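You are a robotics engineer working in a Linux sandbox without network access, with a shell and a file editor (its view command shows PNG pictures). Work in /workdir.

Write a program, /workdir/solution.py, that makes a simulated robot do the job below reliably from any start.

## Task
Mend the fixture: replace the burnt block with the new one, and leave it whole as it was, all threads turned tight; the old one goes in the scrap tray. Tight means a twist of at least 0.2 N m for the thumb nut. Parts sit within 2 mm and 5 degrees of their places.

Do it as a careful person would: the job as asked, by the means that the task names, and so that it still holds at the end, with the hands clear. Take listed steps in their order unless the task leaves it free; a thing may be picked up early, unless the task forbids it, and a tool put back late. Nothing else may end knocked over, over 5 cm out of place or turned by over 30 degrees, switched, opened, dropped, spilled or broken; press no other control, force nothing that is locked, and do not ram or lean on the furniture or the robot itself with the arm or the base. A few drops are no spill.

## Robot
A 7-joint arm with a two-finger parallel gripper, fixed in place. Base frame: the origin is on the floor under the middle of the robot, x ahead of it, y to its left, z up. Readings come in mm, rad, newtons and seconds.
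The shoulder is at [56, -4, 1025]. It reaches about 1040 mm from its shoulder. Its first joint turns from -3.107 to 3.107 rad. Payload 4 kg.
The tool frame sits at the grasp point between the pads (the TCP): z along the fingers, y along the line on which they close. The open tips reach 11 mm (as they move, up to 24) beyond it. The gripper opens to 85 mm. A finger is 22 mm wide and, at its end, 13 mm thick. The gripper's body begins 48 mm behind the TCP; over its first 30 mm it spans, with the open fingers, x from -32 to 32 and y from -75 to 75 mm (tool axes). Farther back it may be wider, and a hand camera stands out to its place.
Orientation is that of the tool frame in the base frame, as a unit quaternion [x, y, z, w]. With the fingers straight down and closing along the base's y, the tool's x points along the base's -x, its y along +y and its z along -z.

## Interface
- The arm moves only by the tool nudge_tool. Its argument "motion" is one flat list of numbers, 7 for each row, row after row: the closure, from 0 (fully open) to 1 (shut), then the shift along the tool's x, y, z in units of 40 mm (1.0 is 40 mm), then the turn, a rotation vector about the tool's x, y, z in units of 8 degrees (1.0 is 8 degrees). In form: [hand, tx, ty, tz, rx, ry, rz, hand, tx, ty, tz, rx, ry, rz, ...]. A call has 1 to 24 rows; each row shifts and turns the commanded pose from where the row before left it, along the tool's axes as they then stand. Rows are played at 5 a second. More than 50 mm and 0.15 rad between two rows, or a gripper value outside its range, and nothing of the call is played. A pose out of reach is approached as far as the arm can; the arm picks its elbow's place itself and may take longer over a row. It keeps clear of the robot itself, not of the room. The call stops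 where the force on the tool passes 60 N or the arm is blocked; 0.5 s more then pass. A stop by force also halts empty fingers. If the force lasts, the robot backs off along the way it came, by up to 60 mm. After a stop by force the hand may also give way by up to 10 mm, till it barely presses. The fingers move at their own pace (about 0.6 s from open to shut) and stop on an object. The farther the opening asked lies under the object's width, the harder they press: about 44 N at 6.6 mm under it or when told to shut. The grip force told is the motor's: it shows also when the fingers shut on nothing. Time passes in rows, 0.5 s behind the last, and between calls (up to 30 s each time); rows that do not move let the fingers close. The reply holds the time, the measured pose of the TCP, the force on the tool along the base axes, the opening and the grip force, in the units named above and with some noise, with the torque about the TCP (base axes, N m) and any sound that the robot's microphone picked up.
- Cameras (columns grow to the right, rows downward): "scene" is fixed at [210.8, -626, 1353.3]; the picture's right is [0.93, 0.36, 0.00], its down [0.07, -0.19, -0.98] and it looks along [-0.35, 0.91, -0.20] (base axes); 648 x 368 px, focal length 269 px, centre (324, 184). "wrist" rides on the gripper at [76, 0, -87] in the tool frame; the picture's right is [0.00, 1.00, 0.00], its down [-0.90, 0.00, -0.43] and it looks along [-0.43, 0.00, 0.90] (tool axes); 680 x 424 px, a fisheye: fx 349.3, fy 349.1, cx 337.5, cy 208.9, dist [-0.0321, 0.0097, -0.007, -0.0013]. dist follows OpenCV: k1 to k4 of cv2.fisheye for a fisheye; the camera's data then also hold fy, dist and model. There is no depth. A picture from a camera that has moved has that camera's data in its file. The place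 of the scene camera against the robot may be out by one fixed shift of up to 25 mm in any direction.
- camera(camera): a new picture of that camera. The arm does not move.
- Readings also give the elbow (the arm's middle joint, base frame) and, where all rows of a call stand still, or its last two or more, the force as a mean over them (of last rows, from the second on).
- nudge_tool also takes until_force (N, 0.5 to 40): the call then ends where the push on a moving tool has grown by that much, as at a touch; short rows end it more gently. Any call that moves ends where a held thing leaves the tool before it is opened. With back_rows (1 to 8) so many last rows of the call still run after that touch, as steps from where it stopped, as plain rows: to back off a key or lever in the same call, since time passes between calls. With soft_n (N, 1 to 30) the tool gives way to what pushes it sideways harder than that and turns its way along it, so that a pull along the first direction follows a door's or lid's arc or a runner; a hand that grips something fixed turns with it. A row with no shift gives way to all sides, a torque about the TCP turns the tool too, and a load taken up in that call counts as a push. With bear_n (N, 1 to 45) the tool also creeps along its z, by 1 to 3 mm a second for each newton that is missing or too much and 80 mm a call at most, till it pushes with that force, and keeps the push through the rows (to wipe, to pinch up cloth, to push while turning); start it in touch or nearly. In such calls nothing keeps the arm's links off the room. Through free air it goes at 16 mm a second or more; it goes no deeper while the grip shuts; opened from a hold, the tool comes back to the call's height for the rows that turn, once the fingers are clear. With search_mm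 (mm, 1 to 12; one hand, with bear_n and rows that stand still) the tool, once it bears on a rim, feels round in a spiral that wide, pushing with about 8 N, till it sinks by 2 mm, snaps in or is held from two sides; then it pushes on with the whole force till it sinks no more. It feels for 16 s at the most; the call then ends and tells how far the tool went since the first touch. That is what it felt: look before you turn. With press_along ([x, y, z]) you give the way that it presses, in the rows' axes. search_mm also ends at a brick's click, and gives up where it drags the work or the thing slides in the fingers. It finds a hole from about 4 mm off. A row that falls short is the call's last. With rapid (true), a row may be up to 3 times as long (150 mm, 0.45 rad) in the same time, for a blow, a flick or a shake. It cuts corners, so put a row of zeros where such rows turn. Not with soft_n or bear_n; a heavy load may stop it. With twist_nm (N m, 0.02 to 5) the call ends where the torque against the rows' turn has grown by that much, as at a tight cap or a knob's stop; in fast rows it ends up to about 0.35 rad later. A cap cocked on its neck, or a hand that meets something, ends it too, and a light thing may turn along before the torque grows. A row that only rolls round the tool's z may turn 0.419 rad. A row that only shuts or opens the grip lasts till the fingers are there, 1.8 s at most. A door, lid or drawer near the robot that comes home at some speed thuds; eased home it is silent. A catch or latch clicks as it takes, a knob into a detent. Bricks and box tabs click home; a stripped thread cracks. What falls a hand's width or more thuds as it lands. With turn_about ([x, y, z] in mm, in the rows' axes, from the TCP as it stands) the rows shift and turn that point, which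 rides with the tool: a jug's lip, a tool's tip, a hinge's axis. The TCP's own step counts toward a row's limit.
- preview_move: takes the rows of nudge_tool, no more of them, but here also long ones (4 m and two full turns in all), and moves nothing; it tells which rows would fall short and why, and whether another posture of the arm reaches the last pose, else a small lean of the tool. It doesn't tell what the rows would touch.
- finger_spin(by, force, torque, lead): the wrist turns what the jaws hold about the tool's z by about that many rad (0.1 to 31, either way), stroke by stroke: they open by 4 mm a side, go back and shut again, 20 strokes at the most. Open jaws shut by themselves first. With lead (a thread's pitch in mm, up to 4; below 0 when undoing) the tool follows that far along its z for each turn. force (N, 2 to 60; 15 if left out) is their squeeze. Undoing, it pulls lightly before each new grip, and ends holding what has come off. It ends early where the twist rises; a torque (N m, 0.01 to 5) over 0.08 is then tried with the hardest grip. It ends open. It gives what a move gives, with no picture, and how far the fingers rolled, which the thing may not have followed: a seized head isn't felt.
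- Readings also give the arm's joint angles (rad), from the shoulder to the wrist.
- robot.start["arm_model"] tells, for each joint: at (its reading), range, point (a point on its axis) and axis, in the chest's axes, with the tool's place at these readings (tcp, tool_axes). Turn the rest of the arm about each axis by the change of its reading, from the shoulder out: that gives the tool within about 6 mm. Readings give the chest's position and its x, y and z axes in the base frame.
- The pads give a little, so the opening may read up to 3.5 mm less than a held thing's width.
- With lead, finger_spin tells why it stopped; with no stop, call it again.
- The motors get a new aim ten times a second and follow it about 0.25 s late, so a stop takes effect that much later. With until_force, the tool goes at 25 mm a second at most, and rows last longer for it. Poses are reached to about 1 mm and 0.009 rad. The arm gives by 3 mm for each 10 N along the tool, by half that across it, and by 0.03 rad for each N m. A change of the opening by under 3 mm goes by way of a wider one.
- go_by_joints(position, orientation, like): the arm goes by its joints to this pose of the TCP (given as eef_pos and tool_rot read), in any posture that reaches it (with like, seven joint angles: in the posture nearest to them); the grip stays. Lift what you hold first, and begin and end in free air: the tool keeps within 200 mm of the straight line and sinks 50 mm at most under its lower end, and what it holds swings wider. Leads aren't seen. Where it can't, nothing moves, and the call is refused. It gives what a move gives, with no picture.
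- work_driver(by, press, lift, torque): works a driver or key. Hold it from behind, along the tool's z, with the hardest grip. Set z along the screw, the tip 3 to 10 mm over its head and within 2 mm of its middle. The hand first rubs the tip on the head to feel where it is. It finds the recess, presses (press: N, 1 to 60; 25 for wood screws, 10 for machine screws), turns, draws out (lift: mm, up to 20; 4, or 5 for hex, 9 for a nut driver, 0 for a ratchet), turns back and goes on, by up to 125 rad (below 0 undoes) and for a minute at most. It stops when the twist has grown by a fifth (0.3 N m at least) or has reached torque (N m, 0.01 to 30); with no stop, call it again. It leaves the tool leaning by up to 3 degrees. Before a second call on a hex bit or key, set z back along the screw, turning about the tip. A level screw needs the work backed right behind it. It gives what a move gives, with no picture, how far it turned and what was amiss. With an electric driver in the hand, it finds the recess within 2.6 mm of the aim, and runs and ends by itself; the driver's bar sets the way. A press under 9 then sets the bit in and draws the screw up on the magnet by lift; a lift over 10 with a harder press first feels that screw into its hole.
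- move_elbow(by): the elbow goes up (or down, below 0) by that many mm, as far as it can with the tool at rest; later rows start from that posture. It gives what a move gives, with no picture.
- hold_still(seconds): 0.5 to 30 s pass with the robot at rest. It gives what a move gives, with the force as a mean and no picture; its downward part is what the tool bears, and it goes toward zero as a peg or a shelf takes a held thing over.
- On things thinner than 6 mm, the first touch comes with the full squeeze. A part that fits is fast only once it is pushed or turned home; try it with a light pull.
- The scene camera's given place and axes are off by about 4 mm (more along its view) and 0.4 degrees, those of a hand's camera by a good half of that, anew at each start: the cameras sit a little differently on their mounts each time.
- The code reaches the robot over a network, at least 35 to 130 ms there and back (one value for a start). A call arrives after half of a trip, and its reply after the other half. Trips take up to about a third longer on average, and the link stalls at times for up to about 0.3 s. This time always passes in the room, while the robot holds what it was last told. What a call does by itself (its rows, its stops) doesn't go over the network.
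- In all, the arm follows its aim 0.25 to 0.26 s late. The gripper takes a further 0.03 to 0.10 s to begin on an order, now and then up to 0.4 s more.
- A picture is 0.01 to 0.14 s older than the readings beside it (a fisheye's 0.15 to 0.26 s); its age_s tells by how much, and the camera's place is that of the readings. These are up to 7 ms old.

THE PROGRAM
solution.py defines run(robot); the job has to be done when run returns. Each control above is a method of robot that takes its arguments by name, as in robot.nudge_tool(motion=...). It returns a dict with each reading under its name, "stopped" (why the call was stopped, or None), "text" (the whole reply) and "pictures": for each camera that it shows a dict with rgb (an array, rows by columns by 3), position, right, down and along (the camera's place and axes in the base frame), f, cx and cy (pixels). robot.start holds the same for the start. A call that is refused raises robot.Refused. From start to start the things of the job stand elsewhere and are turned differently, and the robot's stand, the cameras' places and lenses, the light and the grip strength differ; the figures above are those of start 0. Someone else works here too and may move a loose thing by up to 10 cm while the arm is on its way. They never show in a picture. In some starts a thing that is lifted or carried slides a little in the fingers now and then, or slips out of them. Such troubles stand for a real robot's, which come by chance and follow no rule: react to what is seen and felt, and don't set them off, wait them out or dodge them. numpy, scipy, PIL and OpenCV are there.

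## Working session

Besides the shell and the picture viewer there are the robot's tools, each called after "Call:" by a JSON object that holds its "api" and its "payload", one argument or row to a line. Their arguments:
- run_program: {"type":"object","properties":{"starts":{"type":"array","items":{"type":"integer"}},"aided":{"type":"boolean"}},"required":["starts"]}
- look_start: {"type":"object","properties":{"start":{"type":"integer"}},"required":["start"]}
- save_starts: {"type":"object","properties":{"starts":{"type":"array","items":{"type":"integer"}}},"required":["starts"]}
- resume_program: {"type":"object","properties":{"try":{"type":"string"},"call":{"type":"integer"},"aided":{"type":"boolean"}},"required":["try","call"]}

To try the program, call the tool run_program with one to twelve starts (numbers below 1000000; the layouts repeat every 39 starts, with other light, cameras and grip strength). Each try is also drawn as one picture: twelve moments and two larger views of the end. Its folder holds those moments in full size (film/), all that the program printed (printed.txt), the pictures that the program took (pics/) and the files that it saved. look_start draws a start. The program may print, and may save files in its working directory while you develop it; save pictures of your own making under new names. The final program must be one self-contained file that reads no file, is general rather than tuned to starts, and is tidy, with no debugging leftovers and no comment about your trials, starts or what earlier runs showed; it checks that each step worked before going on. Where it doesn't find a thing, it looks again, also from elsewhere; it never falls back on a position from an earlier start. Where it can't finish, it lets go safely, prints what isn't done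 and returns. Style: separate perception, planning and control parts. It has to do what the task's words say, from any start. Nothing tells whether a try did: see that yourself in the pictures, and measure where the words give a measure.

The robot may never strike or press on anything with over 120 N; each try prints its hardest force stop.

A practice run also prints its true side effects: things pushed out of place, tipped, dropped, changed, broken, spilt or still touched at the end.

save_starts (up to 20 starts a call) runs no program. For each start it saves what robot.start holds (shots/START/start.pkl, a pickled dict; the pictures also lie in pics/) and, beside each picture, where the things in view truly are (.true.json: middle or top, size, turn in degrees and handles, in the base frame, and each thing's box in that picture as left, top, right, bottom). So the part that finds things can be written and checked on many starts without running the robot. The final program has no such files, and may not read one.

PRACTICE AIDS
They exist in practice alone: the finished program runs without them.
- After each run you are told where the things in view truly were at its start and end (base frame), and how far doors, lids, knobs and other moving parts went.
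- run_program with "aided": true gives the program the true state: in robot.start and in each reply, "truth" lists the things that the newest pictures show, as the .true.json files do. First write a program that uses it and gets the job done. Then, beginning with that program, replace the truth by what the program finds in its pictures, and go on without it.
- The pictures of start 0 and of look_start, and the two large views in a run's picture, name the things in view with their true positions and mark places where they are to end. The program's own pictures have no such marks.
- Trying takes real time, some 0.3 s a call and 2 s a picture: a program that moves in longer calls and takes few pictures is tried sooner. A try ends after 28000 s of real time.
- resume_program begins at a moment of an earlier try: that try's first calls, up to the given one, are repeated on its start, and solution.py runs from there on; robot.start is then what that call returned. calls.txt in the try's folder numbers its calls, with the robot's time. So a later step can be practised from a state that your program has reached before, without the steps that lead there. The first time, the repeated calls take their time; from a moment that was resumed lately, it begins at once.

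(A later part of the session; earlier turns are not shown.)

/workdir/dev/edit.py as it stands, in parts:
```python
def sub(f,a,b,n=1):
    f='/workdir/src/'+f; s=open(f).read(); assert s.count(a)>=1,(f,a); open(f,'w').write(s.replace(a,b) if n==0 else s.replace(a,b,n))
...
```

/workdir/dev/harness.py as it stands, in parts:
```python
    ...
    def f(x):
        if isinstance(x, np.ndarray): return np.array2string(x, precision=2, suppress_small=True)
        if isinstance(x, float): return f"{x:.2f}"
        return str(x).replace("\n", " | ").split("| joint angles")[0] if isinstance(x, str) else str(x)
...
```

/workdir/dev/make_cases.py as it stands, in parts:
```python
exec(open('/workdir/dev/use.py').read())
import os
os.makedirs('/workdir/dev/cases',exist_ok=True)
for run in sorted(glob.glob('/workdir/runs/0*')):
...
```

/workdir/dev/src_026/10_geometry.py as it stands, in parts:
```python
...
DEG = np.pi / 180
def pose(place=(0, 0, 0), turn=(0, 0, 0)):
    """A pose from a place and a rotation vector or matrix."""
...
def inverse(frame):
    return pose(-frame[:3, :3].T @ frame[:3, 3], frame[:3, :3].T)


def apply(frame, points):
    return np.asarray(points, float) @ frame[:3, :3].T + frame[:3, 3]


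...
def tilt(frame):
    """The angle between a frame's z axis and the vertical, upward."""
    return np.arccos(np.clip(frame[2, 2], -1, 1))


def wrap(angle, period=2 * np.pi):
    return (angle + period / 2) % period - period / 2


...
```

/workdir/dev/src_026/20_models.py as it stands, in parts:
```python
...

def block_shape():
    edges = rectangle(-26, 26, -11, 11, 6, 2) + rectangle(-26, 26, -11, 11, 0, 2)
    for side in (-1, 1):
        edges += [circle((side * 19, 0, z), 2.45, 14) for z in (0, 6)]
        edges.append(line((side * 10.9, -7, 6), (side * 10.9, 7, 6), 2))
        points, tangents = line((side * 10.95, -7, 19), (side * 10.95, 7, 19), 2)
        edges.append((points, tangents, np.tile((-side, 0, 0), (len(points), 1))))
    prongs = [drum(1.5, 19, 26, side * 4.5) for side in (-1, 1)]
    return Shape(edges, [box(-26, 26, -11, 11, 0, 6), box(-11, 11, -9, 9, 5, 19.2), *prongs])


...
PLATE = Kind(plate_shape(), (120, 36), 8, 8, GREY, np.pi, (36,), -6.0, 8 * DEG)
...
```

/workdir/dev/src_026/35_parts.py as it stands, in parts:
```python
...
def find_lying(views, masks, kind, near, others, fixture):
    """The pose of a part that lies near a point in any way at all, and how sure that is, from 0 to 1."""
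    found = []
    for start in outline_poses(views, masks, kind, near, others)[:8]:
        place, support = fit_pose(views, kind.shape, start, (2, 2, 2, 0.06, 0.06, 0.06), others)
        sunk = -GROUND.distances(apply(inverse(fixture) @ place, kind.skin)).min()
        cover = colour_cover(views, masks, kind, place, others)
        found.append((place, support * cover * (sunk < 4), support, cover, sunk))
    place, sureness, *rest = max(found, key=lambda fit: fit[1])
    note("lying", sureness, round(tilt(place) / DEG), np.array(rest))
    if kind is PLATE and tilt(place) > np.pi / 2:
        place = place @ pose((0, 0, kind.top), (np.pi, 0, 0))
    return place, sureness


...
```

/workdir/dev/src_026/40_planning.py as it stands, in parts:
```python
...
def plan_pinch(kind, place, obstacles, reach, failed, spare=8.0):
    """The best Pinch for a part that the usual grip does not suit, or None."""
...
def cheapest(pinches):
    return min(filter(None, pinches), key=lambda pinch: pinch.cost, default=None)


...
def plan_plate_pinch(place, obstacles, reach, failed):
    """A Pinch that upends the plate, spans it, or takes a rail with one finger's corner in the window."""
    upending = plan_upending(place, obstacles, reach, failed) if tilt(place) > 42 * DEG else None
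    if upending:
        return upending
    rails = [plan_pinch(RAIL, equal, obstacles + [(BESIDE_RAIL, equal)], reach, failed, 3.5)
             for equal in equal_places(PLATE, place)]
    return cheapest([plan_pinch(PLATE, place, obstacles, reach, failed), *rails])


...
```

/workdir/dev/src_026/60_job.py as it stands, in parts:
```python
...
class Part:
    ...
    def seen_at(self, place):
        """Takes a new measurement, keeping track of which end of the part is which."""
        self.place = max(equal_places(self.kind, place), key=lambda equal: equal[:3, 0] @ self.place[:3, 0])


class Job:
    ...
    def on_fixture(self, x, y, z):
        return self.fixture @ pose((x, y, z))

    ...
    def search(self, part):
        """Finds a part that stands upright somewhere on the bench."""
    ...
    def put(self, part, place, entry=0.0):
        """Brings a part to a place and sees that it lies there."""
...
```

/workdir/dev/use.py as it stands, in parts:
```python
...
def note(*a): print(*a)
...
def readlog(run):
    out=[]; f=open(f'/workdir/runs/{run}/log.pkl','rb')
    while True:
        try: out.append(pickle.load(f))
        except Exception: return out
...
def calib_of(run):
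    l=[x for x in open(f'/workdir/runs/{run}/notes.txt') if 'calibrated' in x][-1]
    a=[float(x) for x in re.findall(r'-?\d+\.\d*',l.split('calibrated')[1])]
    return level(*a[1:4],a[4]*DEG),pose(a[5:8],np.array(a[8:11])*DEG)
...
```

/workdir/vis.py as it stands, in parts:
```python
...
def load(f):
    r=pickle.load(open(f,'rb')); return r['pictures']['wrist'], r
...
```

```bash
cd /workdir && python3 dev/make_cases.py; cat > /tmp/t.py <<'E'
import pickle,glob,re,numpy as np
exec(open('/workdir/src/10_geometry.py').read())
for run in sorted(glob.glob('/workdir/runs/02[0156]*')):
    name=run.split('/')[-1]; cases={int(f[-8:-4]):f for f in glob.glob(f'/workdir/dev/cases/{name}_*')}
    out=''; done=set()
    for l in open(run+'/notes.txt'):
        m=re.match(r'\[(\d+)\] DROP clamp plate \(([-\d.]+),([-\d.]+),([-\d.]+)',l)
        if m: out+=f"\n   drop y{m[3]} z{m[4]}:"
        m=re.match(r'\[(\d+)\] examined clamp',l)
        if m and int(m[1]) in cases and m[1] not in done:
            done.add(m[1]); c=pickle.load(open(cases[int(m[1])],'rb')); t=[t for t in c['truth'] if t['name']=='clamp plate']
            if t: p=apply(inverse(c['F']),t[0]['centre']); out+=f" (y{p[1]:.0f} z{p[2]:.0f} t{t[0]['tilt']} {'R' if abs(wrap((t[0]['yaw']+45)*DEG))>1.6 else ''})"
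    print(name,out)
E
python3 /tmp/t.py
```

```text
020_start47 
   drop y17.0 z40.8: (y29 z10 t161 ) (y61 z11 t180 R)
   drop y6.2 z38.8: (y28 z10 t20 R) (y28 z10 t20 R) (y28 z10 t20 R) (y28 z10 t20 R) (y28 z10 t20 R) (y28 z10 t20 R) (y28 z10 t20 R) (y28 z10 t20 R)
020_start48 
   drop y12.6 z40.8: (y35 z11 t180 ) (y35 z11 t180 ) (y35 z11 t180 ) (y35 z11 t180 ) (y35 z11 t180 ) (y35 z11 t180 ) (y35 z11 t180 ) (y35 z11 t180 )
020_start55 
   drop y28.7 z41.1: (y12 z18 t109 ) (y27 z10 t162 ) (y27 z10 t162 ) (y27 z10 t162 ) (y27 z10 t162 ) (y27 z10 t162 ) (y27 z10 t162 ) (y49 z11 t180 R)
   drop y11.7 z41.1: (y33 z11 t0 R) (y33 z11 t0 R) (y33 z11 t0 R) (y33 z11 t0 R) (y33 z11 t0 R) (y33 z11 t0 R)
020_start57 
   drop y18.0 z39.8: (y11 z18 t63 ) (y45 z11 t0 )
   drop y8.1 z42.2: (y39 z11 t180 ) (y39 z11 t180 ) (y39 z11 t180 ) (y39 z11 t180 ) (y39 z11 t180 ) (y39 z11 t180 ) (y39 z11 t180 ) (y39 z11 t180 )
020_start66 
   drop y22.1 z39.2: (y26 z11 t3 ) (y26 z11 t3 ) (y26 z11 t3 ) (y26 z11 t3 ) (y27 z11 t3 ) (y26 z11 t3 ) (y26 z11 t3 ) (y26 z11 t3 )
020_start71 
   drop y23.7 z41.4: (y23 z18 t23 ) (y50 z12 t0 )
   drop y19.3 z42.1: (y32 z12 t0 ) (y32 z12 t0 ) (y32 z12 t0 ) (y32 z12 t0 ) (y32 z12 t0 ) (y32 z12 t0 ) (y32 z12 t0 ) (y32 z12 t0 )
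021_start47 
   drop y17.8 z40.4: (y20 z18 t90 ) (y20 z18 t90 ) (y20 z18 t90 ) (y20 z18 t90 ) (y20 z18 t90 ) (y20 z18 t90 ) (y20 z18 t90 ) (y20 z18 t90 ) (y20 z18 t90 ) (y20 z18 t90 ) (y20 z18 t90 ) (y20 z18 t90 ) (y20 z18 t90 ) (y20 z18 t90 )
021_start48 
   drop y12.3 z40.1: (y30 z10 t161 ) (y50 z11 t180 ) (y50 z11 t180 ) (y50 z11 t180 ) (y50 z11 t180 ) (y51 z11 t180 )
   drop y1.1 z42.0: (y18 z16 t133 ) (y40 z11 t180 ) (y50 z11 t180 )
   drop y27.6 z42.8: (y36 z11 t180 ) (y50 z11 t180 ) (y50 z11 t180 ) (y50 z11 t180 ) (y50 z11 t180 )
   drop y8.4 z41.2:
021_start55 
   drop y29.1 z41.1: (y28 z10 t19 ) (y52 z11 t0 )
   drop y0.9 z42.5: (y22 z18 t90 ) (y36 z11 t0 ) (y36 z11 t0 ) (y50 z11 t0 )
   drop y6.1 z39.9: (y20 z18 t90 ) (y12 z17 t56 ) (y36 z11 t0 ) (y50 z11 t0 )
   drop y-2.2 z41.4: (y-1 z10 t0 )
   drop y26.5 z42.5: (y14 z18 t115 ) (y42 z11 t180 ) (y52 z11 t180 )
021_start57 
   drop y18.4 z41.1: (y12 z17 t56 ) (y37 z11 t0 ) (y37 z11 t0 ) (y37 z11 t0 ) (y37 z11 t0 ) (y51 z11 t0 )
   drop y2.0 z40.1: (y25 z18 t90 ) (y35 z11 t0 ) (y35 z11 t0 ) (y35 z11 t0 ) (y35 z11 t0 ) (y49 z11 t0 ) (y50 z11 t0 )
   drop y9.8 z42.6: (y46 z11 t180 )
   drop y-1.7 z41.0:
   drop y12.4 z40.4:
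021_start66 
   drop y22.7 z39.0: (y34 z11 t0 ) (y51 z11 t0 )
   drop y3.0 z41.5: (y20 z18 t90 ) (y38 z11 t180 R) (y50 z11 t180 R)
   drop y7.6 z41.9: (y47 z11 t0 R) (y51 z11 t0 R)
   drop y0.6 z41.3: (y25 z18 t90 R) (y27 z10 t20 R) (y28 z10 t20 R) (y50 z11 t0 R)
   drop y31.4 z40.5: (y28 z10 t164 R) (y27 z10 t162 R) (y48 z11 t180 R)
021_start71 
   drop y21.5 z40.3: (y22 z18 t23 ) (y50 z11 t0 )
   drop y1.9 z42.8: (y33 z11 t180 ) (y32 z11 t180 ) (y51 z11 t180 )
   drop y14.5 z42.1: (y34 z11 t0 ) (y34 z11 t0 ) (y50 z11 t0 )
   drop y-1.5 z41.7: (y-22 z18 t90 ) (y28 z10 t20 R) (y28 z10 t20 R) (y51 z11 t0 R)
   drop y30.4 z40.8: (y28 z10 t19 R) (y51 z11 t0 R)
025_start47 
   drop y0.4 z39.5: (y1 z11 t0 )
025_start48 
   drop y16.4 z40.6: (y26 z18 t90 ) (y40 z11 t180 R) (y1 z10 t180 R)
025_start55 
   drop y32.9 z38.1: (y32 z12 t0 ) (y49 z12 t0 )
025_start57 
025_start66 
   drop y50.7 z17.8: (y49 z11 t0 )
025_start71 
   drop y34.6 z39.9: (y34 z11 t0 ) (y51 z11 t0 )
025_start75 
   drop y33.5 z39.9: (y33 z11 t0 ) (y51 z11 t0 )
025_start83 
   drop y-1.7 z38.6: (y-58 z-31 t0 ) (y-58 z-31 t0 )
026_start48 
   drop y24.5 z38.9: (y23 z18 t24 ) (y50 z11 t0 )
026_start55 
   drop y33.7 z39.8: (y28 z11 t20 ) (y50 z12 t0 )
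026_start57 
   drop y-0.3 z25.2: (y-1 z10 t0 )
026_start59 
   drop y-0.4 z39.2: (y0 z10 t0 )
026_start69 
   drop y0.2 z35.9: (y-1 z11 t0 )
026_start71 
   drop y33.3 z41.5: (y28 z10 t21 ) (y28 z10 t20 ) (y51 z11 t0 )
026_start75 
   drop y50.8 z40.7: (y59 z11 t0 )
026_start83 
   drop y-0.9 z38.5: (y-20 z19 t90 ) (y40 z12 t0 R) (y53 z12 t0 R)
```

```bash
cd /workdir && cat > /tmp/t.py <<'E'
exec(open('/workdir/dev/use.py').read())
for run in sorted(glob.glob('/workdir/runs/0[12]*/notes.txt')):
    name=run.split('/')[-2]
    if name[:3] in ('019','020','021') and 0: continue
    txt=open(run).read()
    if 'left the fingers' not in txt and 'left the tool' not in txt: continue
    try: F,E=calib_of(name)
    except Exception: continue
    lines=txt.split('\n')
    for k,l in enumerate(lines):
        m=re.search(r'MISHAP.*left the (fingers|tool).*?eef_pos: \[(.*?)\]',l)
        if m and not any('DROP' in x for x in lines[max(0,k-2):k]):
            p=apply(inverse(F),[float(x) for x in m[2].split(',')])
            last=next((x for x in lines[k::-1] if re.search(r'\] (pick|pinched|hover|lowered|grip) ',x)),'')
            print(name,l[:6],p,'|',last[:60])
E
python3 /tmp/t.py
```

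```text
013_start50 [182]  [342.19  23.28  95.33] | [179] pick burnt block (0.9,-0.3,32.4 yaw 180.0 tilt 0.3) 17
017_start47 [165]  [-1.17 49.64 45.37] | [159] pick clamp plate (0.7,0.6,27.9 yaw -179.5 tilt 0.5) 36
017_start48 [217]  [ 0.59 -0.02 59.81] | [211] pick clamp plate (-0.0,49.7,28.7 yaw -0.4 tilt 0.4) 36
017_start75 [164]  [-1.21 50.13 43.71] | [158] pick clamp plate (-0.0,-0.4,27.2 yaw 180.0 tilt 0.0) 3
019_start66 [125]  [123.53   1.67   8.47] | [124] pick new block (122.9,1.6,-3.4 yaw 67.2 tilt 179.7 end
020_start47 [202]  [24.6  45.12 51.8 ] | [197] pinched (-28.3,29.0,29.2 yaw -0.7 tilt 165.1 ends 15) 
021_start48 [274]  [-0.46 49.5  85.3 ] | [271] pinched (-0.0,49.4,32.5 yaw 0.2 tilt 179.4 ends 0) 35.
021_start55 [372]  [ 2.62 19.7  90.61] | [369] pinched (3.3,20.8,47.9 yaw 0.3 tilt 179.8 ends -0) 7.9
021_start57 [674]  [-0.99 23.98 86.66] | [671] pinched (-0.2,23.8,45.0 yaw -179.8 tilt 179.8 ends 0) 
022_start78 [172]  [ 0.32  0.39 65.97] | [170] pick burnt block (0.5,-0.0,30.5 yaw -180.0 tilt 179.6 
022_start84 [176]  [ 0.01 -0.19 66.12] | [174] pick burnt block (0.5,0.2,31.1 yaw 179.6 tilt 179.9 en
025_start48 [358]  [ 0.83 -0.68 59.07] | [355] pick clamp plate (0.5,49.5,25.1 yaw 179.8 tilt 179.9 e
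```

```bash
cd /workdir && python3 - <<'E'
import sys; sys.path.insert(0,'dev')
from edit import *
sub('35_parts.py','''    if kind is PLATE and tilt(place) > np.pi / 2:
        place = place @ pose((0, 0, kind.top), (np.pi, 0, 0))
    return place, sureness
''','''    return turned_over(place) if kind is PLATE and tilt(place) > np.pi / 2 else place, sureness
''')
sub('20_models.py','''def block_shape():''','''def turned_over(plate):
    """The pose in which the plate fills the same room with its other face up."""
    return plate @ pose((0, 0, PLATE.top), (np.pi, 0, 0))


def block_shape():''')
sub('60_job.py','''        """Takes a new measurement, keeping track of which end of the part is which."""
''','''        """Takes a new measurement, keeping track of which end and face of the part is which.

        A plate that has tipped onto its edge has turned its top face the way that it went.
        """
        way = place[:2, 3] - self.place[:2, 3] + 30 * self.place[:2, 2]
        if self.kind is PLATE and tilt(place) > 80 * DEG and place[:2, 2] @ way < 0:
            place = turned_over(place)
''')
sub('40_planning.py','''    return cheapest([plan_pinch(PLATE, place, obstacles, reach, failed), *rails])
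''','''    rails = [rail._replace(gripped_place=place) for rail in rails if rail]
    return cheapest([plan_pinch(PLATE, place, obstacles, reach, failed), *rails])
''')
E
cat > dev/p_moved.py <<'E'

# whole job; between two steps the robot itself shifts a parked nut and then forgets that it did
_job_run = _run
def _run(robot):
    rng = np.random.default_rng(int(abs(robot.start["eef_pos"][0] * 10 + robot.start["eef_pos"][1] * 1000)) + 3)
    steps = Job.steps
    case = CASES[int(round(robot.start["eef_pos"][0] * 10)) % len(CASES)] if PICK is None else PICK(robot)
    def new_steps(self):
        out = steps(self)
        at, side, x, y, z = case
        def meddle():
            nut = self.nuts[side]; note("MEDDLE", case)
            self.put(nut, self.on_fixture(x, y, z)); nut.place = nut.rest; note("MEDDLED")
        out.insert(at, ("meddle", meddle)); return out
    Job.steps = new_steps
    _job_run(robot)
CASES = [(3, -1, -15, 52, 0), (5, 1, 22, -2, 0), (6, -1, -5, 125, 0), (7, 1, 20, 45, 0), (7, -1, -115, 90, -35), (3, 1, 25, 38, 0)]
import os
_KEYS = {}
def PICK(robot):
    key = tuple(round(v) for v in robot.start["eef_pos"])
    return CASES[_KEYS.get(key, 0)]
E
python3 - <<'E'
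exec(open('/workdir/dev/use.py').read())
keys={tuple(round(v) for v in readlog(f'026_start{s}')[0][2]['eef_pos']):k for k,s in enumerate((48,55,57,59,69,75))}
print(keys); s=open('/workdir/dev/p_moved.py').read().replace('_KEYS = {}',f'_KEYS = {keys}').replace('import os\n',''); open('/workdir/dev/p_moved.py','w').write(s)
E
python3 build.py dev/p_moved.py
```

```text
{(241, 388, 1064): 0, (327, 324, 1040): 1, (449, 114, 1037): 2, (160, 431, 1059): 3, (380, 344, 1046): 4, (190, 414, 1097): 5}
1741 lines
```

Call:
{"api": "run_program", "payload": {
  "starts": [48,55,57,59,69,75],
  "aided": true
}}

```text
start 48: the program ran to its end; ended at 1056 s after 557 calls; force stops 0; side effects: none; picture: runs/027_start48/film.png
truly, at the start (base frame, mm): new block middle [382.0, 349.0, 763.0], turned -154.0 degrees; clamp plate middle [278.0, 462.0, 795.0], turned -45.0 degrees; thumb nut middle [245.0, 494.0, 807.0], turned -45.0 degrees; thumb nut middle [310.0, 429.0, 807.0], turned -45.0 degrees; burnt block middle [278.0, 462.0, 798.0], turned -45.0 degrees; scrap tray top [514.0, 322.0, 754.0], turned -34.0 degrees; scrap tray middle [514.0, 322.0, 765.0], turned -34.0 degrees
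truly, at the end (base frame, mm): new block middle [382.0, 349.0, 763.0], turned -154.0 degrees; clamp plate middle [314.0, 496.0, 805.0], turned -45.0 degrees; thumb nut middle [301.0, 509.0, 794.0], turned -144.0 degrees; thumb nut middle [368.0, 500.0, 793.0], turned -135.0 degrees; burnt block middle [278.0, 462.0, 798.0], turned -45.0 degrees; scrap tray top [514.0, 322.0, 754.0], turned -34.0 degrees; scrap tray middle [514.0, 322.0, 765.0], turned -34.0 degrees; leaflet middle [85.0, 775.0, 883.0], turned -32.0 degrees
Stopped: the clamp plate could not be put in its place. Not done: take off the clamp plate; put the burnt block in the scrap tray; put the new block on its pins; put the clamp plate back; screw on the left thumb nut; screw on the right thumb nut; tighten the left thumb nut; tighten the right thumb nut; confirm that all parts are in their places.

start 55: the program ran to its end; ended at 1081 s after 809 calls; force stops 0; side effects: none; picture: runs/027_start55/film.png
truly, at the start (base frame, mm): new block middle [373.0, 497.0, 763.0], turned 13.0 degrees; clamp plate middle [207.0, 532.0, 795.0], turned -45.0 degrees; thumb nut middle [175.0, 565.0, 807.0], turned -45.0 degrees; thumb nut middle [240.0, 500.0, 807.0], turned -45.0 degrees; burnt block middle [207.0, 532.0, 798.0], turned -45.0 degrees; scrap tray top [481.0, 400.0, 754.0], turned -42.0 degrees; scrap tray middle [481.0, 400.0, 765.0], turned -42.0 degrees
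truly, at the end (base frame, mm): new block middle [373.0, 497.0, 763.0], turned 13.0 degrees; clamp plate middle [242.0, 569.0, 796.0], turned -45.0 degrees; thumb nut middle [246.0, 622.0, 793.0], turned -141.0 degrees; thumb nut middle [295.0, 571.0, 793.0], turned -170.0 degrees; burnt block middle [478.0, 401.0, 767.0], turned -75.0 degrees; scrap tray top [481.0, 400.0, 754.0], turned -42.0 degrees; scrap tray middle [481.0, 400.0, 765.0], turned -42.0 degrees
Stopped: the right thumb nut could not be put in its place. Not done: meddle; put the new block on its pins; put the clamp plate back; screw on the left thumb nut; screw on the right thumb nut; tighten the left thumb nut; tighten the right thumb nut; confirm that all parts are in their places.

start 57: the program ran to its end; ended at 818 s after 519 calls; force stops 0; side effects: none; picture: runs/027_start57/film.png
truly, at the start (base frame, mm): new block middle [302.0, 305.0, 763.0], turned 156.0 degrees; clamp plate middle [207.0, 462.0, 795.0], turned -45.0 degrees; thumb nut middle [175.0, 494.0, 807.0], turned -45.0 degrees; thumb nut middle [240.0, 429.0, 807.0], turned -45.0 degrees; burnt block middle [207.0, 462.0, 798.0], turned -45.0 degrees; scrap tray top [411.0, 375.0, 754.0], turned -102.0 degrees; scrap tray middle [411.0, 375.0, 765.0], turned -102.0 degrees
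truly, at the end (base frame, mm): new block middle [207.0, 462.0, 798.0], turned 135.0 degrees; clamp plate middle [207.0, 461.0, 795.0], turned -45.0 degrees; thumb nut middle [175.0, 494.0, 807.0], turned 179.0 degrees; thumb nut middle [240.0, 429.0, 807.0], turned 167.0 degrees; burnt block middle [411.0, 376.0, 767.0], turned -70.0 degrees; scrap tray top [411.0, 375.0, 754.0], turned -102.0 degrees; scrap tray middle [411.0, 375.0, 765.0], turned -102.0 degrees
The fixture is mended.

start 59: the program ran to its end; ended at 886 s after 520 calls; force stops 0; side effects: none; picture: runs/027_start59/film.png
truly, at the start (base frame, mm): new block middle [387.0, 590.0, 763.0], turned 138.0 degrees; clamp plate middle [243.0, 639.0, 795.0], turned -45.0 degrees; thumb nut middle [210.0, 671.0, 807.0], turned -45.0 degrees; thumb nut middle [275.0, 606.0, 807.0], turned -45.0 degrees; burnt block middle [243.0, 639.0, 798.0], turned -45.0 degrees; scrap tray top [498.0, 495.0, 754.0], turned 44.0 degrees
truly, at the end (base frame, mm): new block middle [242.0, 638.0, 798.0], turned 135.0 degrees; clamp plate middle [242.0, 638.0, 795.0], turned -45.0 degrees; thumb nut middle [210.0, 671.0, 807.0], turned -175.0 degrees; thumb nut middle [275.0, 606.0, 807.0], turned -179.0 degrees; burnt block middle [497.0, 495.0, 767.0], turned -71.0 degrees; scrap tray top [498.0, 495.0, 754.0], turned 44.0 degrees; scrap tray middle [498.0, 495.0, 765.0], turned 44.0 degrees; leaflet middle [35.0, 961.0, 883.0], turned -37.0 degrees
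The fixture is mended.

start 69: the program ran to its end; ended at 795 s after 466 calls; force stops 0; side effects: none; picture: runs/027_start69/film.png
truly, at the start (base frame, mm): new block middle [318.0, 508.0, 763.0], turned -122.0 degrees; clamp plate middle [207.0, 603.0, 795.0], turned -45.0 degrees; thumb nut middle [175.0, 636.0, 807.0], turned -45.0 degrees; thumb nut middle [240.0, 571.0, 807.0], turned -45.0 degrees; burnt block middle [207.0, 603.0, 798.0], turned -45.0 degrees; scrap tray top [507.0, 434.0, 754.0], turned -41.0 degrees; scrap tray middle [507.0, 434.0, 765.0], turned -41.0 degrees
truly, at the end (base frame, mm): new block middle [207.0, 603.0, 798.0], turned -45.0 degrees; clamp plate middle [207.0, 603.0, 795.0], turned -45.0 degrees; thumb nut middle [175.0, 636.0, 807.0], turned -176.0 degrees; thumb nut middle [240.0, 571.0, 807.0], turned 172.0 degrees; burnt block middle [509.0, 434.0, 767.0], turned -77.0 degrees; scrap tray top [507.0, 434.0, 754.0], turned -41.0 degrees; scrap tray middle [507.0, 434.0, 765.0], turned -41.0 degrees
The fixture is mended.

start 75: the program ran to its end; ended at 1603 s after 923 calls; force stops 0; side effects: none; picture: runs/027_start75/film.png
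truly, at the start (base frame, mm): new block middle [248.0, 480.0, 763.0], turned 94.0 degrees; clamp plate middle [136.0, 603.0, 795.0], turned -45.0 degrees; thumb nut middle [104.0, 636.0, 807.0], turned -45.0 degrees; thumb nut middle [169.0, 571.0, 807.0], turned -45.0 degrees; burnt block middle [136.0, 603.0, 798.0], turned -45.0 degrees; scrap tray top [354.0, 545.0, 754.0], turned -48.0 degrees; scrap tray middle [354.0, 545.0, 765.0], turned -48.0 degrees
truly, at the end (base frame, mm): new block middle [136.0, 603.0, 798.0], turned 135.0 degrees; clamp plate middle [136.0, 603.0, 795.0], turned -45.0 degrees; thumb nut middle [104.0, 636.0, 807.0], turned -178.0 degrees; thumb nut middle [169.0, 571.0, 807.0], turned -134.0 degrees; burnt block middle [354.0, 544.0, 767.0], turned -67.0 degrees; scrap tray top [354.0, 545.0, 754.0], turned -48.0 degrees; scrap tray middle [354.0, 545.0, 765.0], turned -48.0 degrees
The fixture is mended.
```

```bash
cd /workdir && for s in 48 55 75; do echo "=== $s"; awk '/MEDDLE /{f=1} f' runs/027_start$s/notes.txt | grep -v "^\[[0-9]*\] \(turn\|KEYS\|lying\|grip\|pinches\)" | sed 's/ t: .*//; s/\(examined [a-z ]*\) ([^)]*)/\1/; s/ ends -\?0)/)/g' | cut -c1-150 | head -48; done
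```

```text
=== 48
[137] MEDDLE (3, -1, -15, 52, 0)
[141] spot left thumb nut as expected 0.90 (-37.3,90.1,0.3 yaw -89.5 tilt 0.0)
[147] pick left thumb nut (-37.6,89.8,28.0 yaw 110.2 tilt 179.8) 26.50 39.10
[154] hover (-15.0,52.3,2.6 yaw -90.0 tilt 0.2) [-0.8, 0.2, -0.4]
[157] lowered (-15.0,51.7,0.6 yaw -90.0 tilt 0.6 ends 1) [-1.2, -0.6, 0.0]
[161] spot left thumb nut as expected 0.90 (-15.0,51.6,0.1 yaw -90.0 tilt 0.0)
[161] MEDDLED
[161] STEP take off the clamp plate 304.00
[165] spot clamp plate as expected 0.91 (0.1,-0.2,5.9 yaw 0.1 tilt 0.1)
[169] pick clamp plate (0.4,0.1,25.1 yaw 179.9 tilt 179.7) 36.10 39.90
[176] hover (0.0,50.2,17.1 yaw 0.0 tilt 0.3) [-0.1, 0.7, 0.7]
[179] lowered (0.5,49.7,17.3 yaw -0.0 tilt 0.3) [-0.2, -0.2, -0.7]
[179] NO ROOM clamp plate
[189] spot left thumb nut [(0.06, '(-32.7,92.0,-0.0 yaw -0.0 tilt 0.0)')]
[189] spot left thumb nut [(0.08, '(-34.5,94.6,0.0 yaw -0.0 tilt 0.0)')]
[189] spot right thumb nut as expected 1.00 (35.6,90.8,-0.0 yaw -89.8 tilt 0.0)
[201] spot left thumb nut [(0.15, '(-39.1,90.1,-0.0 yaw -0.0 tilt 0.0)')]
[201] spot left thumb nut [(0.08, '(-38.2,94.6,0.0 yaw 0.0 tilt 0.0)')]
[201] spot left thumb nut [(0.07, '(-31.5,94.7,-0.0 yaw -0.0 tilt 0.0)')]
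[201] spot left thumb nut [(0.21, '(-32.5,93.5,-0.0 yaw 0.0 tilt 0.0)')]
[201] spot right thumb nut as expected 0.91 (35.7,90.9,-0.0 yaw -89.8 tilt 0.0)
[201] examined clamp plate (3.0,49.9,15.7 yaw 0.2 tilt 9.3 ends -9) 0.80
[201] pinch (3.5,50.1,41.3 yaw -179.8 tilt 179.4) 44.00 -7.98
[210] pinched (3.4,50.0,41.5 yaw 180.0 tilt 179.5) 36.00 40.80 [-0.4, 0.8, 0.6]
[210] lay out (-2.0,49.9,37.4 yaw 179.8 tilt 175.0 ends -5) (-0.3,50.0,11.7 yaw 0.0 tilt 4.5 ends -4)
[214] laid (-0.6,49.9,16.6 yaw 0.3 tilt 4.5 ends -5) [0.4, 0.0, 0.3]
[216] MISHAP the clamp plate had to be laid out first
[232] spot left thumb nut [(0.19, '(-32.9,88.9,0.0 yaw -0.0 tilt 0.0)')]
[232] spot left thumb nut [(0.07, '(-38.6,93.3,0.0 yaw 0.0 tilt 0.0)')]
[232] spot left thumb nut [(0.07, '(-31.3,94.8,-0.0 yaw -0.0 tilt 0.0)')]
[232] spot left thumb nut [(0.13, '(-35.7,88.2,-0.0 yaw 0.0 tilt 0.0)')]
[232] spot right thumb nut as expected 0.85 (35.9,91.0,0.0 yaw -89.8 tilt 0.0)
[232] examined clamp plate (2.2,49.8,15.8 yaw 0.3 tilt 9.2 ends -9) 0.80
[232] pinch (3.0,50.0,34.3 yaw 0.3 tilt 179.5) 44.00 -7.98
[240] pinched (3.2,50.0,34.0 yaw 0.3 tilt 179.3) 36.20 41.60 [0.0, 0.3, -0.6]
[240] lay out (0.3,50.0,34.5 yaw -0.0 tilt 180.0) (-0.6,50.0,16.3 yaw -0.0 tilt 8.9 ends -9)
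[244] laid (-0.1,50.1,16.1 yaw 0.1 tilt 8.8 ends -9) [0.7, -0.7, 0.6]
[246] MISHAP the clamp plate had to be laid out first
[261] spot left thumb nut [(0.17, '(-33.5,93.8,-0.0 yaw 0.0 tilt 0.0)')]
[261] spot left thumb nut [(0.06, '(-31.3,94.4,-0.0 yaw -0.0 tilt 0.0)')]
[261] spot left thumb nut [(0.08, '(-38.3,93.5,0.0 yaw 0.0 tilt 0.0)')]
[261] spot left thumb nut [(0.12, '(-39.8,85.8,-0.0 yaw 0.0 tilt 0.0)')]
[261] spot right thumb nut as expected 0.92 (36.0,90.9,0.1 yaw -89.8 tilt 0.0)
[261] examined clamp plate (0.3,49.1,16.3 yaw 0.1 tilt 8.7 ends -9) 0.81
[261] pinch (0.7,48.6,40.7 yaw -0.1 tilt 178.8) 44.00 -7.97
[272] pinched (0.3,48.1,40.8 yaw 0.1 tilt 178.6) 35.90 41.50 [-0.6, 0.1, 0.5]
[272] lay out (-0.4,49.6,40.9 yaw 0.2 tilt 180.0) (-0.6,50.0,16.4 yaw 0.0 tilt 9.0 ends -9)
[276] laid (0.4,50.6,16.4 yaw 0.1 tilt 8.9 ends -9) [-0.2, 0.9, 0.0]
=== 55
[199] MEDDLE (5, 1, 22, -2, 0)
[203] spot right thumb nut [(0.75, '(35.4,89.4,0.2 yaw -90.3 tilt 0.0)'), (0.73, '(35.4,89.4,0.1 yaw 44.9 tilt 0.0)')]
[211] pick right thumb nut (34.7,89.8,26.8 yaw 82.6 tilt 180.0) 27.00 43.10
[218] hover (20.3,-1.6,22.0 yaw -89.9 tilt 0.3) [-1.1, 0.6, 1.2]
[221] lowered (20.1,-1.4,21.9 yaw -89.9 tilt 0.7 ends 1) [-0.2, 0.6, 0.1]
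[221] NO ROOM right thumb nut
[227] hover (37.1,91.1,3.2 yaw -100.3 tilt 0.2) [-0.8, 0.0, 0.1]
[230] lowered (36.7,91.7,0.9 yaw -100.3 tilt 0.9 ends 1) [-0.2, -1.2, 0.3]
[239] spot left thumb nut as expected 0.90 (-35.8,91.0,0.1 yaw -100.3 tilt 0.0)
[254] spot left thumb nut as expected 0.93 (-35.7,91.1,0.2 yaw -100.3 tilt 0.0)
[254] examined right thumb nut (37.2,91.2,0.2 yaw 25.8 tilt 2.6 ends 2) 0.73
[260] pick right thumb nut (36.0,90.3,27.3 yaw 82.2 tilt 179.7) 26.20 42.40
[267] hover (18.9,-1.5,18.2 yaw -99.8 tilt 1.1 ends 1) [-1.9, 1.3, 0.5]
[271] lowered (18.3,-0.2,18.0 yaw -99.6 tilt 1.0 ends 1) [-1.7, 4.8, -0.1]
[271] NO ROOM right thumb nut
[278] hover (35.3,90.9,3.1 yaw -100.3 tilt 0.2) [-0.1, -0.6, 0.4]
[282] lowered (36.3,91.1,1.2 yaw -100.2 tilt 0.4) [0.0, -1.1, -0.1]
[291] spot left thumb nut as expected 0.92 (-36.2,91.0,0.2 yaw -100.3 tilt 0.1)
[305] spot left thumb nut as expected 0.93 (-35.7,91.2,0.2 yaw -100.3 tilt 0.1)
[305] examined right thumb nut (36.7,91.0,0.3 yaw -10.8 tilt 1.8 ends 2) 0.79
[312] pick right thumb nut (37.0,91.1,27.3 yaw 82.4 tilt 179.6) 26.10 41.70
[319] hover (22.0,-1.8,22.0 yaw -100.5 tilt 0.4) [-0.6, -0.3, 0.6]
[322] lowered (22.0,-2.3,22.0 yaw -100.1 tilt 0.6 ends 1) [0.6, -0.7, 0.6]
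[322] NO ROOM right thumb nut
[328] hover (34.7,90.1,2.0 yaw -109.7 tilt 0.1) [0.2, 0.0, -1.0]
[331] lowered (35.1,90.6,0.9 yaw -109.6 tilt 0.9 ends 1) [0.1, 0.5, 0.6]
[340] spot left thumb nut as expected 0.90 (-36.0,91.3,0.3 yaw -100.3 tilt 0.1)
[354] spot left thumb nut as expected 0.91 (-35.5,91.3,0.3 yaw -100.3 tilt 0.1)
[354] examined right thumb nut (35.2,90.5,0.4 yaw -114.2 tilt 1.5 ends 1) 0.74
[362] pick right thumb nut (35.0,90.5,27.8 yaw 82.4 tilt 179.9) 26.80 44.40
[369] hover (19.7,-2.3,20.5 yaw -109.9 tilt 0.2) [0.1, 0.4, -0.6]
[372] lowered (19.0,-2.1,18.8 yaw -109.8 tilt 0.3) [-0.7, 2.3, 0.5]
[372] NO ROOM right thumb nut
[378] hover (37.4,89.4,2.3 yaw -120.1 tilt 0.3) [-0.1, 0.6, -0.7]
[381] lowered (37.3,89.8,1.1 yaw -120.1 tilt 0.4) [-0.2, -0.3, 0.1]
[390] spot left thumb nut as expected 0.90 (-35.8,91.0,0.4 yaw -100.3 tilt 0.1)
[405] spot left thumb nut as expected 0.92 (-35.6,91.2,0.4 yaw -100.3 tilt 0.1)
[405] examined right thumb nut (38.0,89.4,0.2 yaw 21.7 tilt 2.1 ends 1) 0.76
[412] pick right thumb nut (38.4,89.2,26.7 yaw 82.2 tilt 179.7) 26.90 43.50
[419] hover (21.9,-1.3,22.3 yaw -110.1 tilt 0.8 ends 1) [-0.6, -1.3, 2.5]
[422] lowered (21.9,-1.6,22.4 yaw -110.1 tilt 0.9 ends 1) [-0.4, -0.7, 1.0]
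[422] NO ROOM right thumb nut
[428] hover (36.2,89.9,2.5 yaw -119.7 tilt 0.4) [0.2, 0.2, -0.5]
[432] lowered (36.6,89.9,0.3 yaw -119.7 tilt 0.9 ends 1) [-0.4, 0.5, -0.2]
[441] spot left thumb nut as expected 0.90 (-36.0,91.0,0.4 yaw -100.3 tilt 0.1)
[455] spot left thumb nut as expected 0.91 (-35.5,91.3,0.4 yaw -100.3 tilt 0.1)
[455] examined right thumb nut (37.0,90.2,0.2 yaw 64.0 tilt 1.2) 0.77
[467] pick right thumb nut (37.5,91.4,26.8 yaw 82.1 tilt 179.8) 26.90 42.90
=== 75
[143] MEDDLE (3, 1, 25, 38, 0)
[147] spot right thumb nut as expected 0.90 (35.3,90.2,0.1 yaw -90.2 tilt 0.1)
[156] pick right thumb nut (35.8,90.4,26.2 yaw 75.5 tilt 179.8) 26.30 34.80
[163] hover (24.5,38.1,5.6 yaw -89.8 tilt 0.0) [0.5, 0.7, 0.4]
[166] lowered (24.7,38.1,5.6 yaw -89.8 tilt 0.6 ends 1) [-0.2, 0.5, 0.1]
[170] spot right thumb nut as expected 0.86 (25.4,37.4,0.1 yaw -89.8 tilt 0.0)
[170] MEDDLED
[170] STEP take off the clamp plate 329.20
[174] spot clamp plate as expected 0.89 (0.2,0.1,5.9 yaw 0.0 tilt 0.0)
[180] pick clamp plate (0.0,-0.1,24.8 yaw -0.0 tilt 179.6) 36.00 36.70
[187] hover (-0.9,49.7,17.6 yaw -0.1 tilt 0.2) [0.5, -0.3, 0.6]
[190] lowered (-0.7,49.9,17.6 yaw -0.1 tilt 0.3) [-0.3, 0.3, 1.4]
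[190] NO ROOM clamp plate
[198] spot left thumb nut as expected 0.87 (-35.2,93.5,0.0 yaw -90.3 tilt 0.0)
[198] spot right thumb nut [(0.16, '(35.1,87.1,-0.0 yaw -0.0 tilt 0.0)'), (0.0, '(26.7,40.8,0.0 yaw 45.2 tilt 0.0)')]
[198] spot right thumb nut [(0.13, '(31.2,94.4,0.0 yaw 0.0 tilt 0.0)'), (0.0, '(27.7,41.9,0.0 yaw 45.2 tilt 0.0)')]
[213] spot left thumb nut as expected 0.91 (-35.2,94.0,0.1 yaw -90.3 tilt 0.0)
[213] spot right thumb nut [(0.17, '(35.6,89.9,0.0 yaw 0.0 tilt 0.0)'), (0.39, '(29.3,44.7,0.0 yaw 45.2 tilt 0.0)')]
[213] spot right thumb nut [(0.14, '(35.3,94.9,-0.0 yaw 0.0 tilt 0.0)'), (0.0, '(28.8,40.8,0.0 yaw 45.2 tilt 0.0)')]
[213] spot right thumb nut [(0.11, '(34.8,89.4,0.0 yaw -0.0 tilt 0.0)'), (0.0, '(26.7,38.7,0.0 yaw 45.2 tilt 0.0)')]
[213] spot right thumb nut [(0.16, '(36.9,93.9,-0.0 yaw 0.0 tilt 0.0)'), (0.0, '(24.5,42.9,0.0 yaw 45.2 tilt 0.0)')]
[213] examined clamp plate (-1.4,62.1,9.6 yaw -177.2 tilt 30.4) 0.75
[213] pinch (6.0,61.1,38.7 yaw 168.2 tilt 140.4 ends 28) 12.43 -6.12
[224] pinched (5.8,61.3,38.4 yaw 167.8 tilt 140.5 ends 28) 8.20 9.40 [0.6, 0.2, 0.4]
[224] lay out (4.7,34.5,39.0 yaw -177.4 tilt 154.5 ends 25) (0.4,50.0,14.0 yaw 0.0 tilt 6.6 ends 7)
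[230] laid (-1.2,49.4,15.6 yaw 0.1 tilt 6.3 ends 6) [0.5, 0.2, -0.3]
[232] MISHAP the clamp plate had to be laid out first
[250] spot left thumb nut as expected 0.88 (-35.0,95.5,0.1 yaw -90.3 tilt 0.0)
[250] spot right thumb nut [(0.12, '(38.1,90.0,-0.0 yaw -0.0 tilt 0.0)'), (0.43, '(31.3,41.8,0.0 yaw 45.2 tilt 0.0)')]
[250] spot right thumb nut [(0.11, '(32.5,91.2,-0.0 yaw -0.0 tilt 0.0)'), (0.0, '(29.0,37.8,-0.0 yaw 45.2 tilt 0.0)')]
[250] spot right thumb nut [(0.1, '(34.3,85.9,0.0 yaw -0.0 tilt 0.0)'), (0.0, '(28.8,32.3,0.0 yaw 45.2 tilt 0.0)')]
[250] spot right thumb nut [(0.15, '(39.4,90.1,-0.0 yaw 0.0 tilt 0.0)'), (0.7, '(27.4,39.2,-0.0 yaw 45.2 tilt 0.0)')]
[250] examined clamp plate (0.9,59.6,9.0 yaw 0.4 tilt 29.0) 0.80
[250] pinch (7.8,58.3,38.3 yaw 166.7 tilt 141.7 ends 27) 12.27 -6.28
[260] pinched (7.8,58.2,38.0 yaw 166.6 tilt 141.9 ends 27) 8.30 6.30 [0.8, -0.6, 0.2]
[260] lay out (5.0,36.3,39.7 yaw 179.7 tilt 155.0 ends 25) (0.3,49.7,13.5 yaw 0.0 tilt 6.4 ends 5)
[266] laid (-0.5,48.8,14.4 yaw -0.1 tilt 6.2 ends 5) [-0.4, 0.4, 1.3]
[268] MISHAP the clamp plate had to be laid out first
[285] spot left thumb nut as expected 0.88 (-35.0,100.8,0.1 yaw -90.3 tilt 0.1)
[285] spot right thumb nut [(0.43, '(30.3,33.4,-0.0 yaw 45.2 tilt 0.0)'), (0.92, '(28.6,30.0,-0.0 yaw 45.2 tilt 0.0)')]
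[285] examined clamp plate (1.2,72.7,5.4 yaw -171.6 tilt 11.1 ends 1) 0.67
[285] pinch (-0.3,73.4,27.6 yaw 8.6 tilt 179.1) 44.78 -7.41
[293] pinched (-0.2,74.0,27.5 yaw 8.6 tilt 178.9) 36.90 36.30 [0.5, -0.7, -0.1]
[293] lay out (-1.3,48.8,32.4 yaw 0.1 tilt 175.0) (-0.1,49.7,10.2 yaw -0.0 tilt 5.2 ends -2)
[298] laid (0.4,49.1,17.1 yaw 0.1 tilt 4.9 ends -1) [0.4, -0.1, -0.1]
[300] MISHAP the clamp plate had to be laid out first
[316] spot left thumb nut [(0.37, '(-34.3,103.6,0.1 yaw -90.3 tilt 0.1)'), (0.82, '(-18.6,114.7,0.0 yaw 45.2 tilt 0.0)')]
[316] spot right thumb nut [(0.22, '(28.1,30.5,-0.0 yaw 45.2 tilt 0.0)'), (0.0, '(27.6,40.8,-0.0 yaw 45.2 tilt 0.0)')]
```

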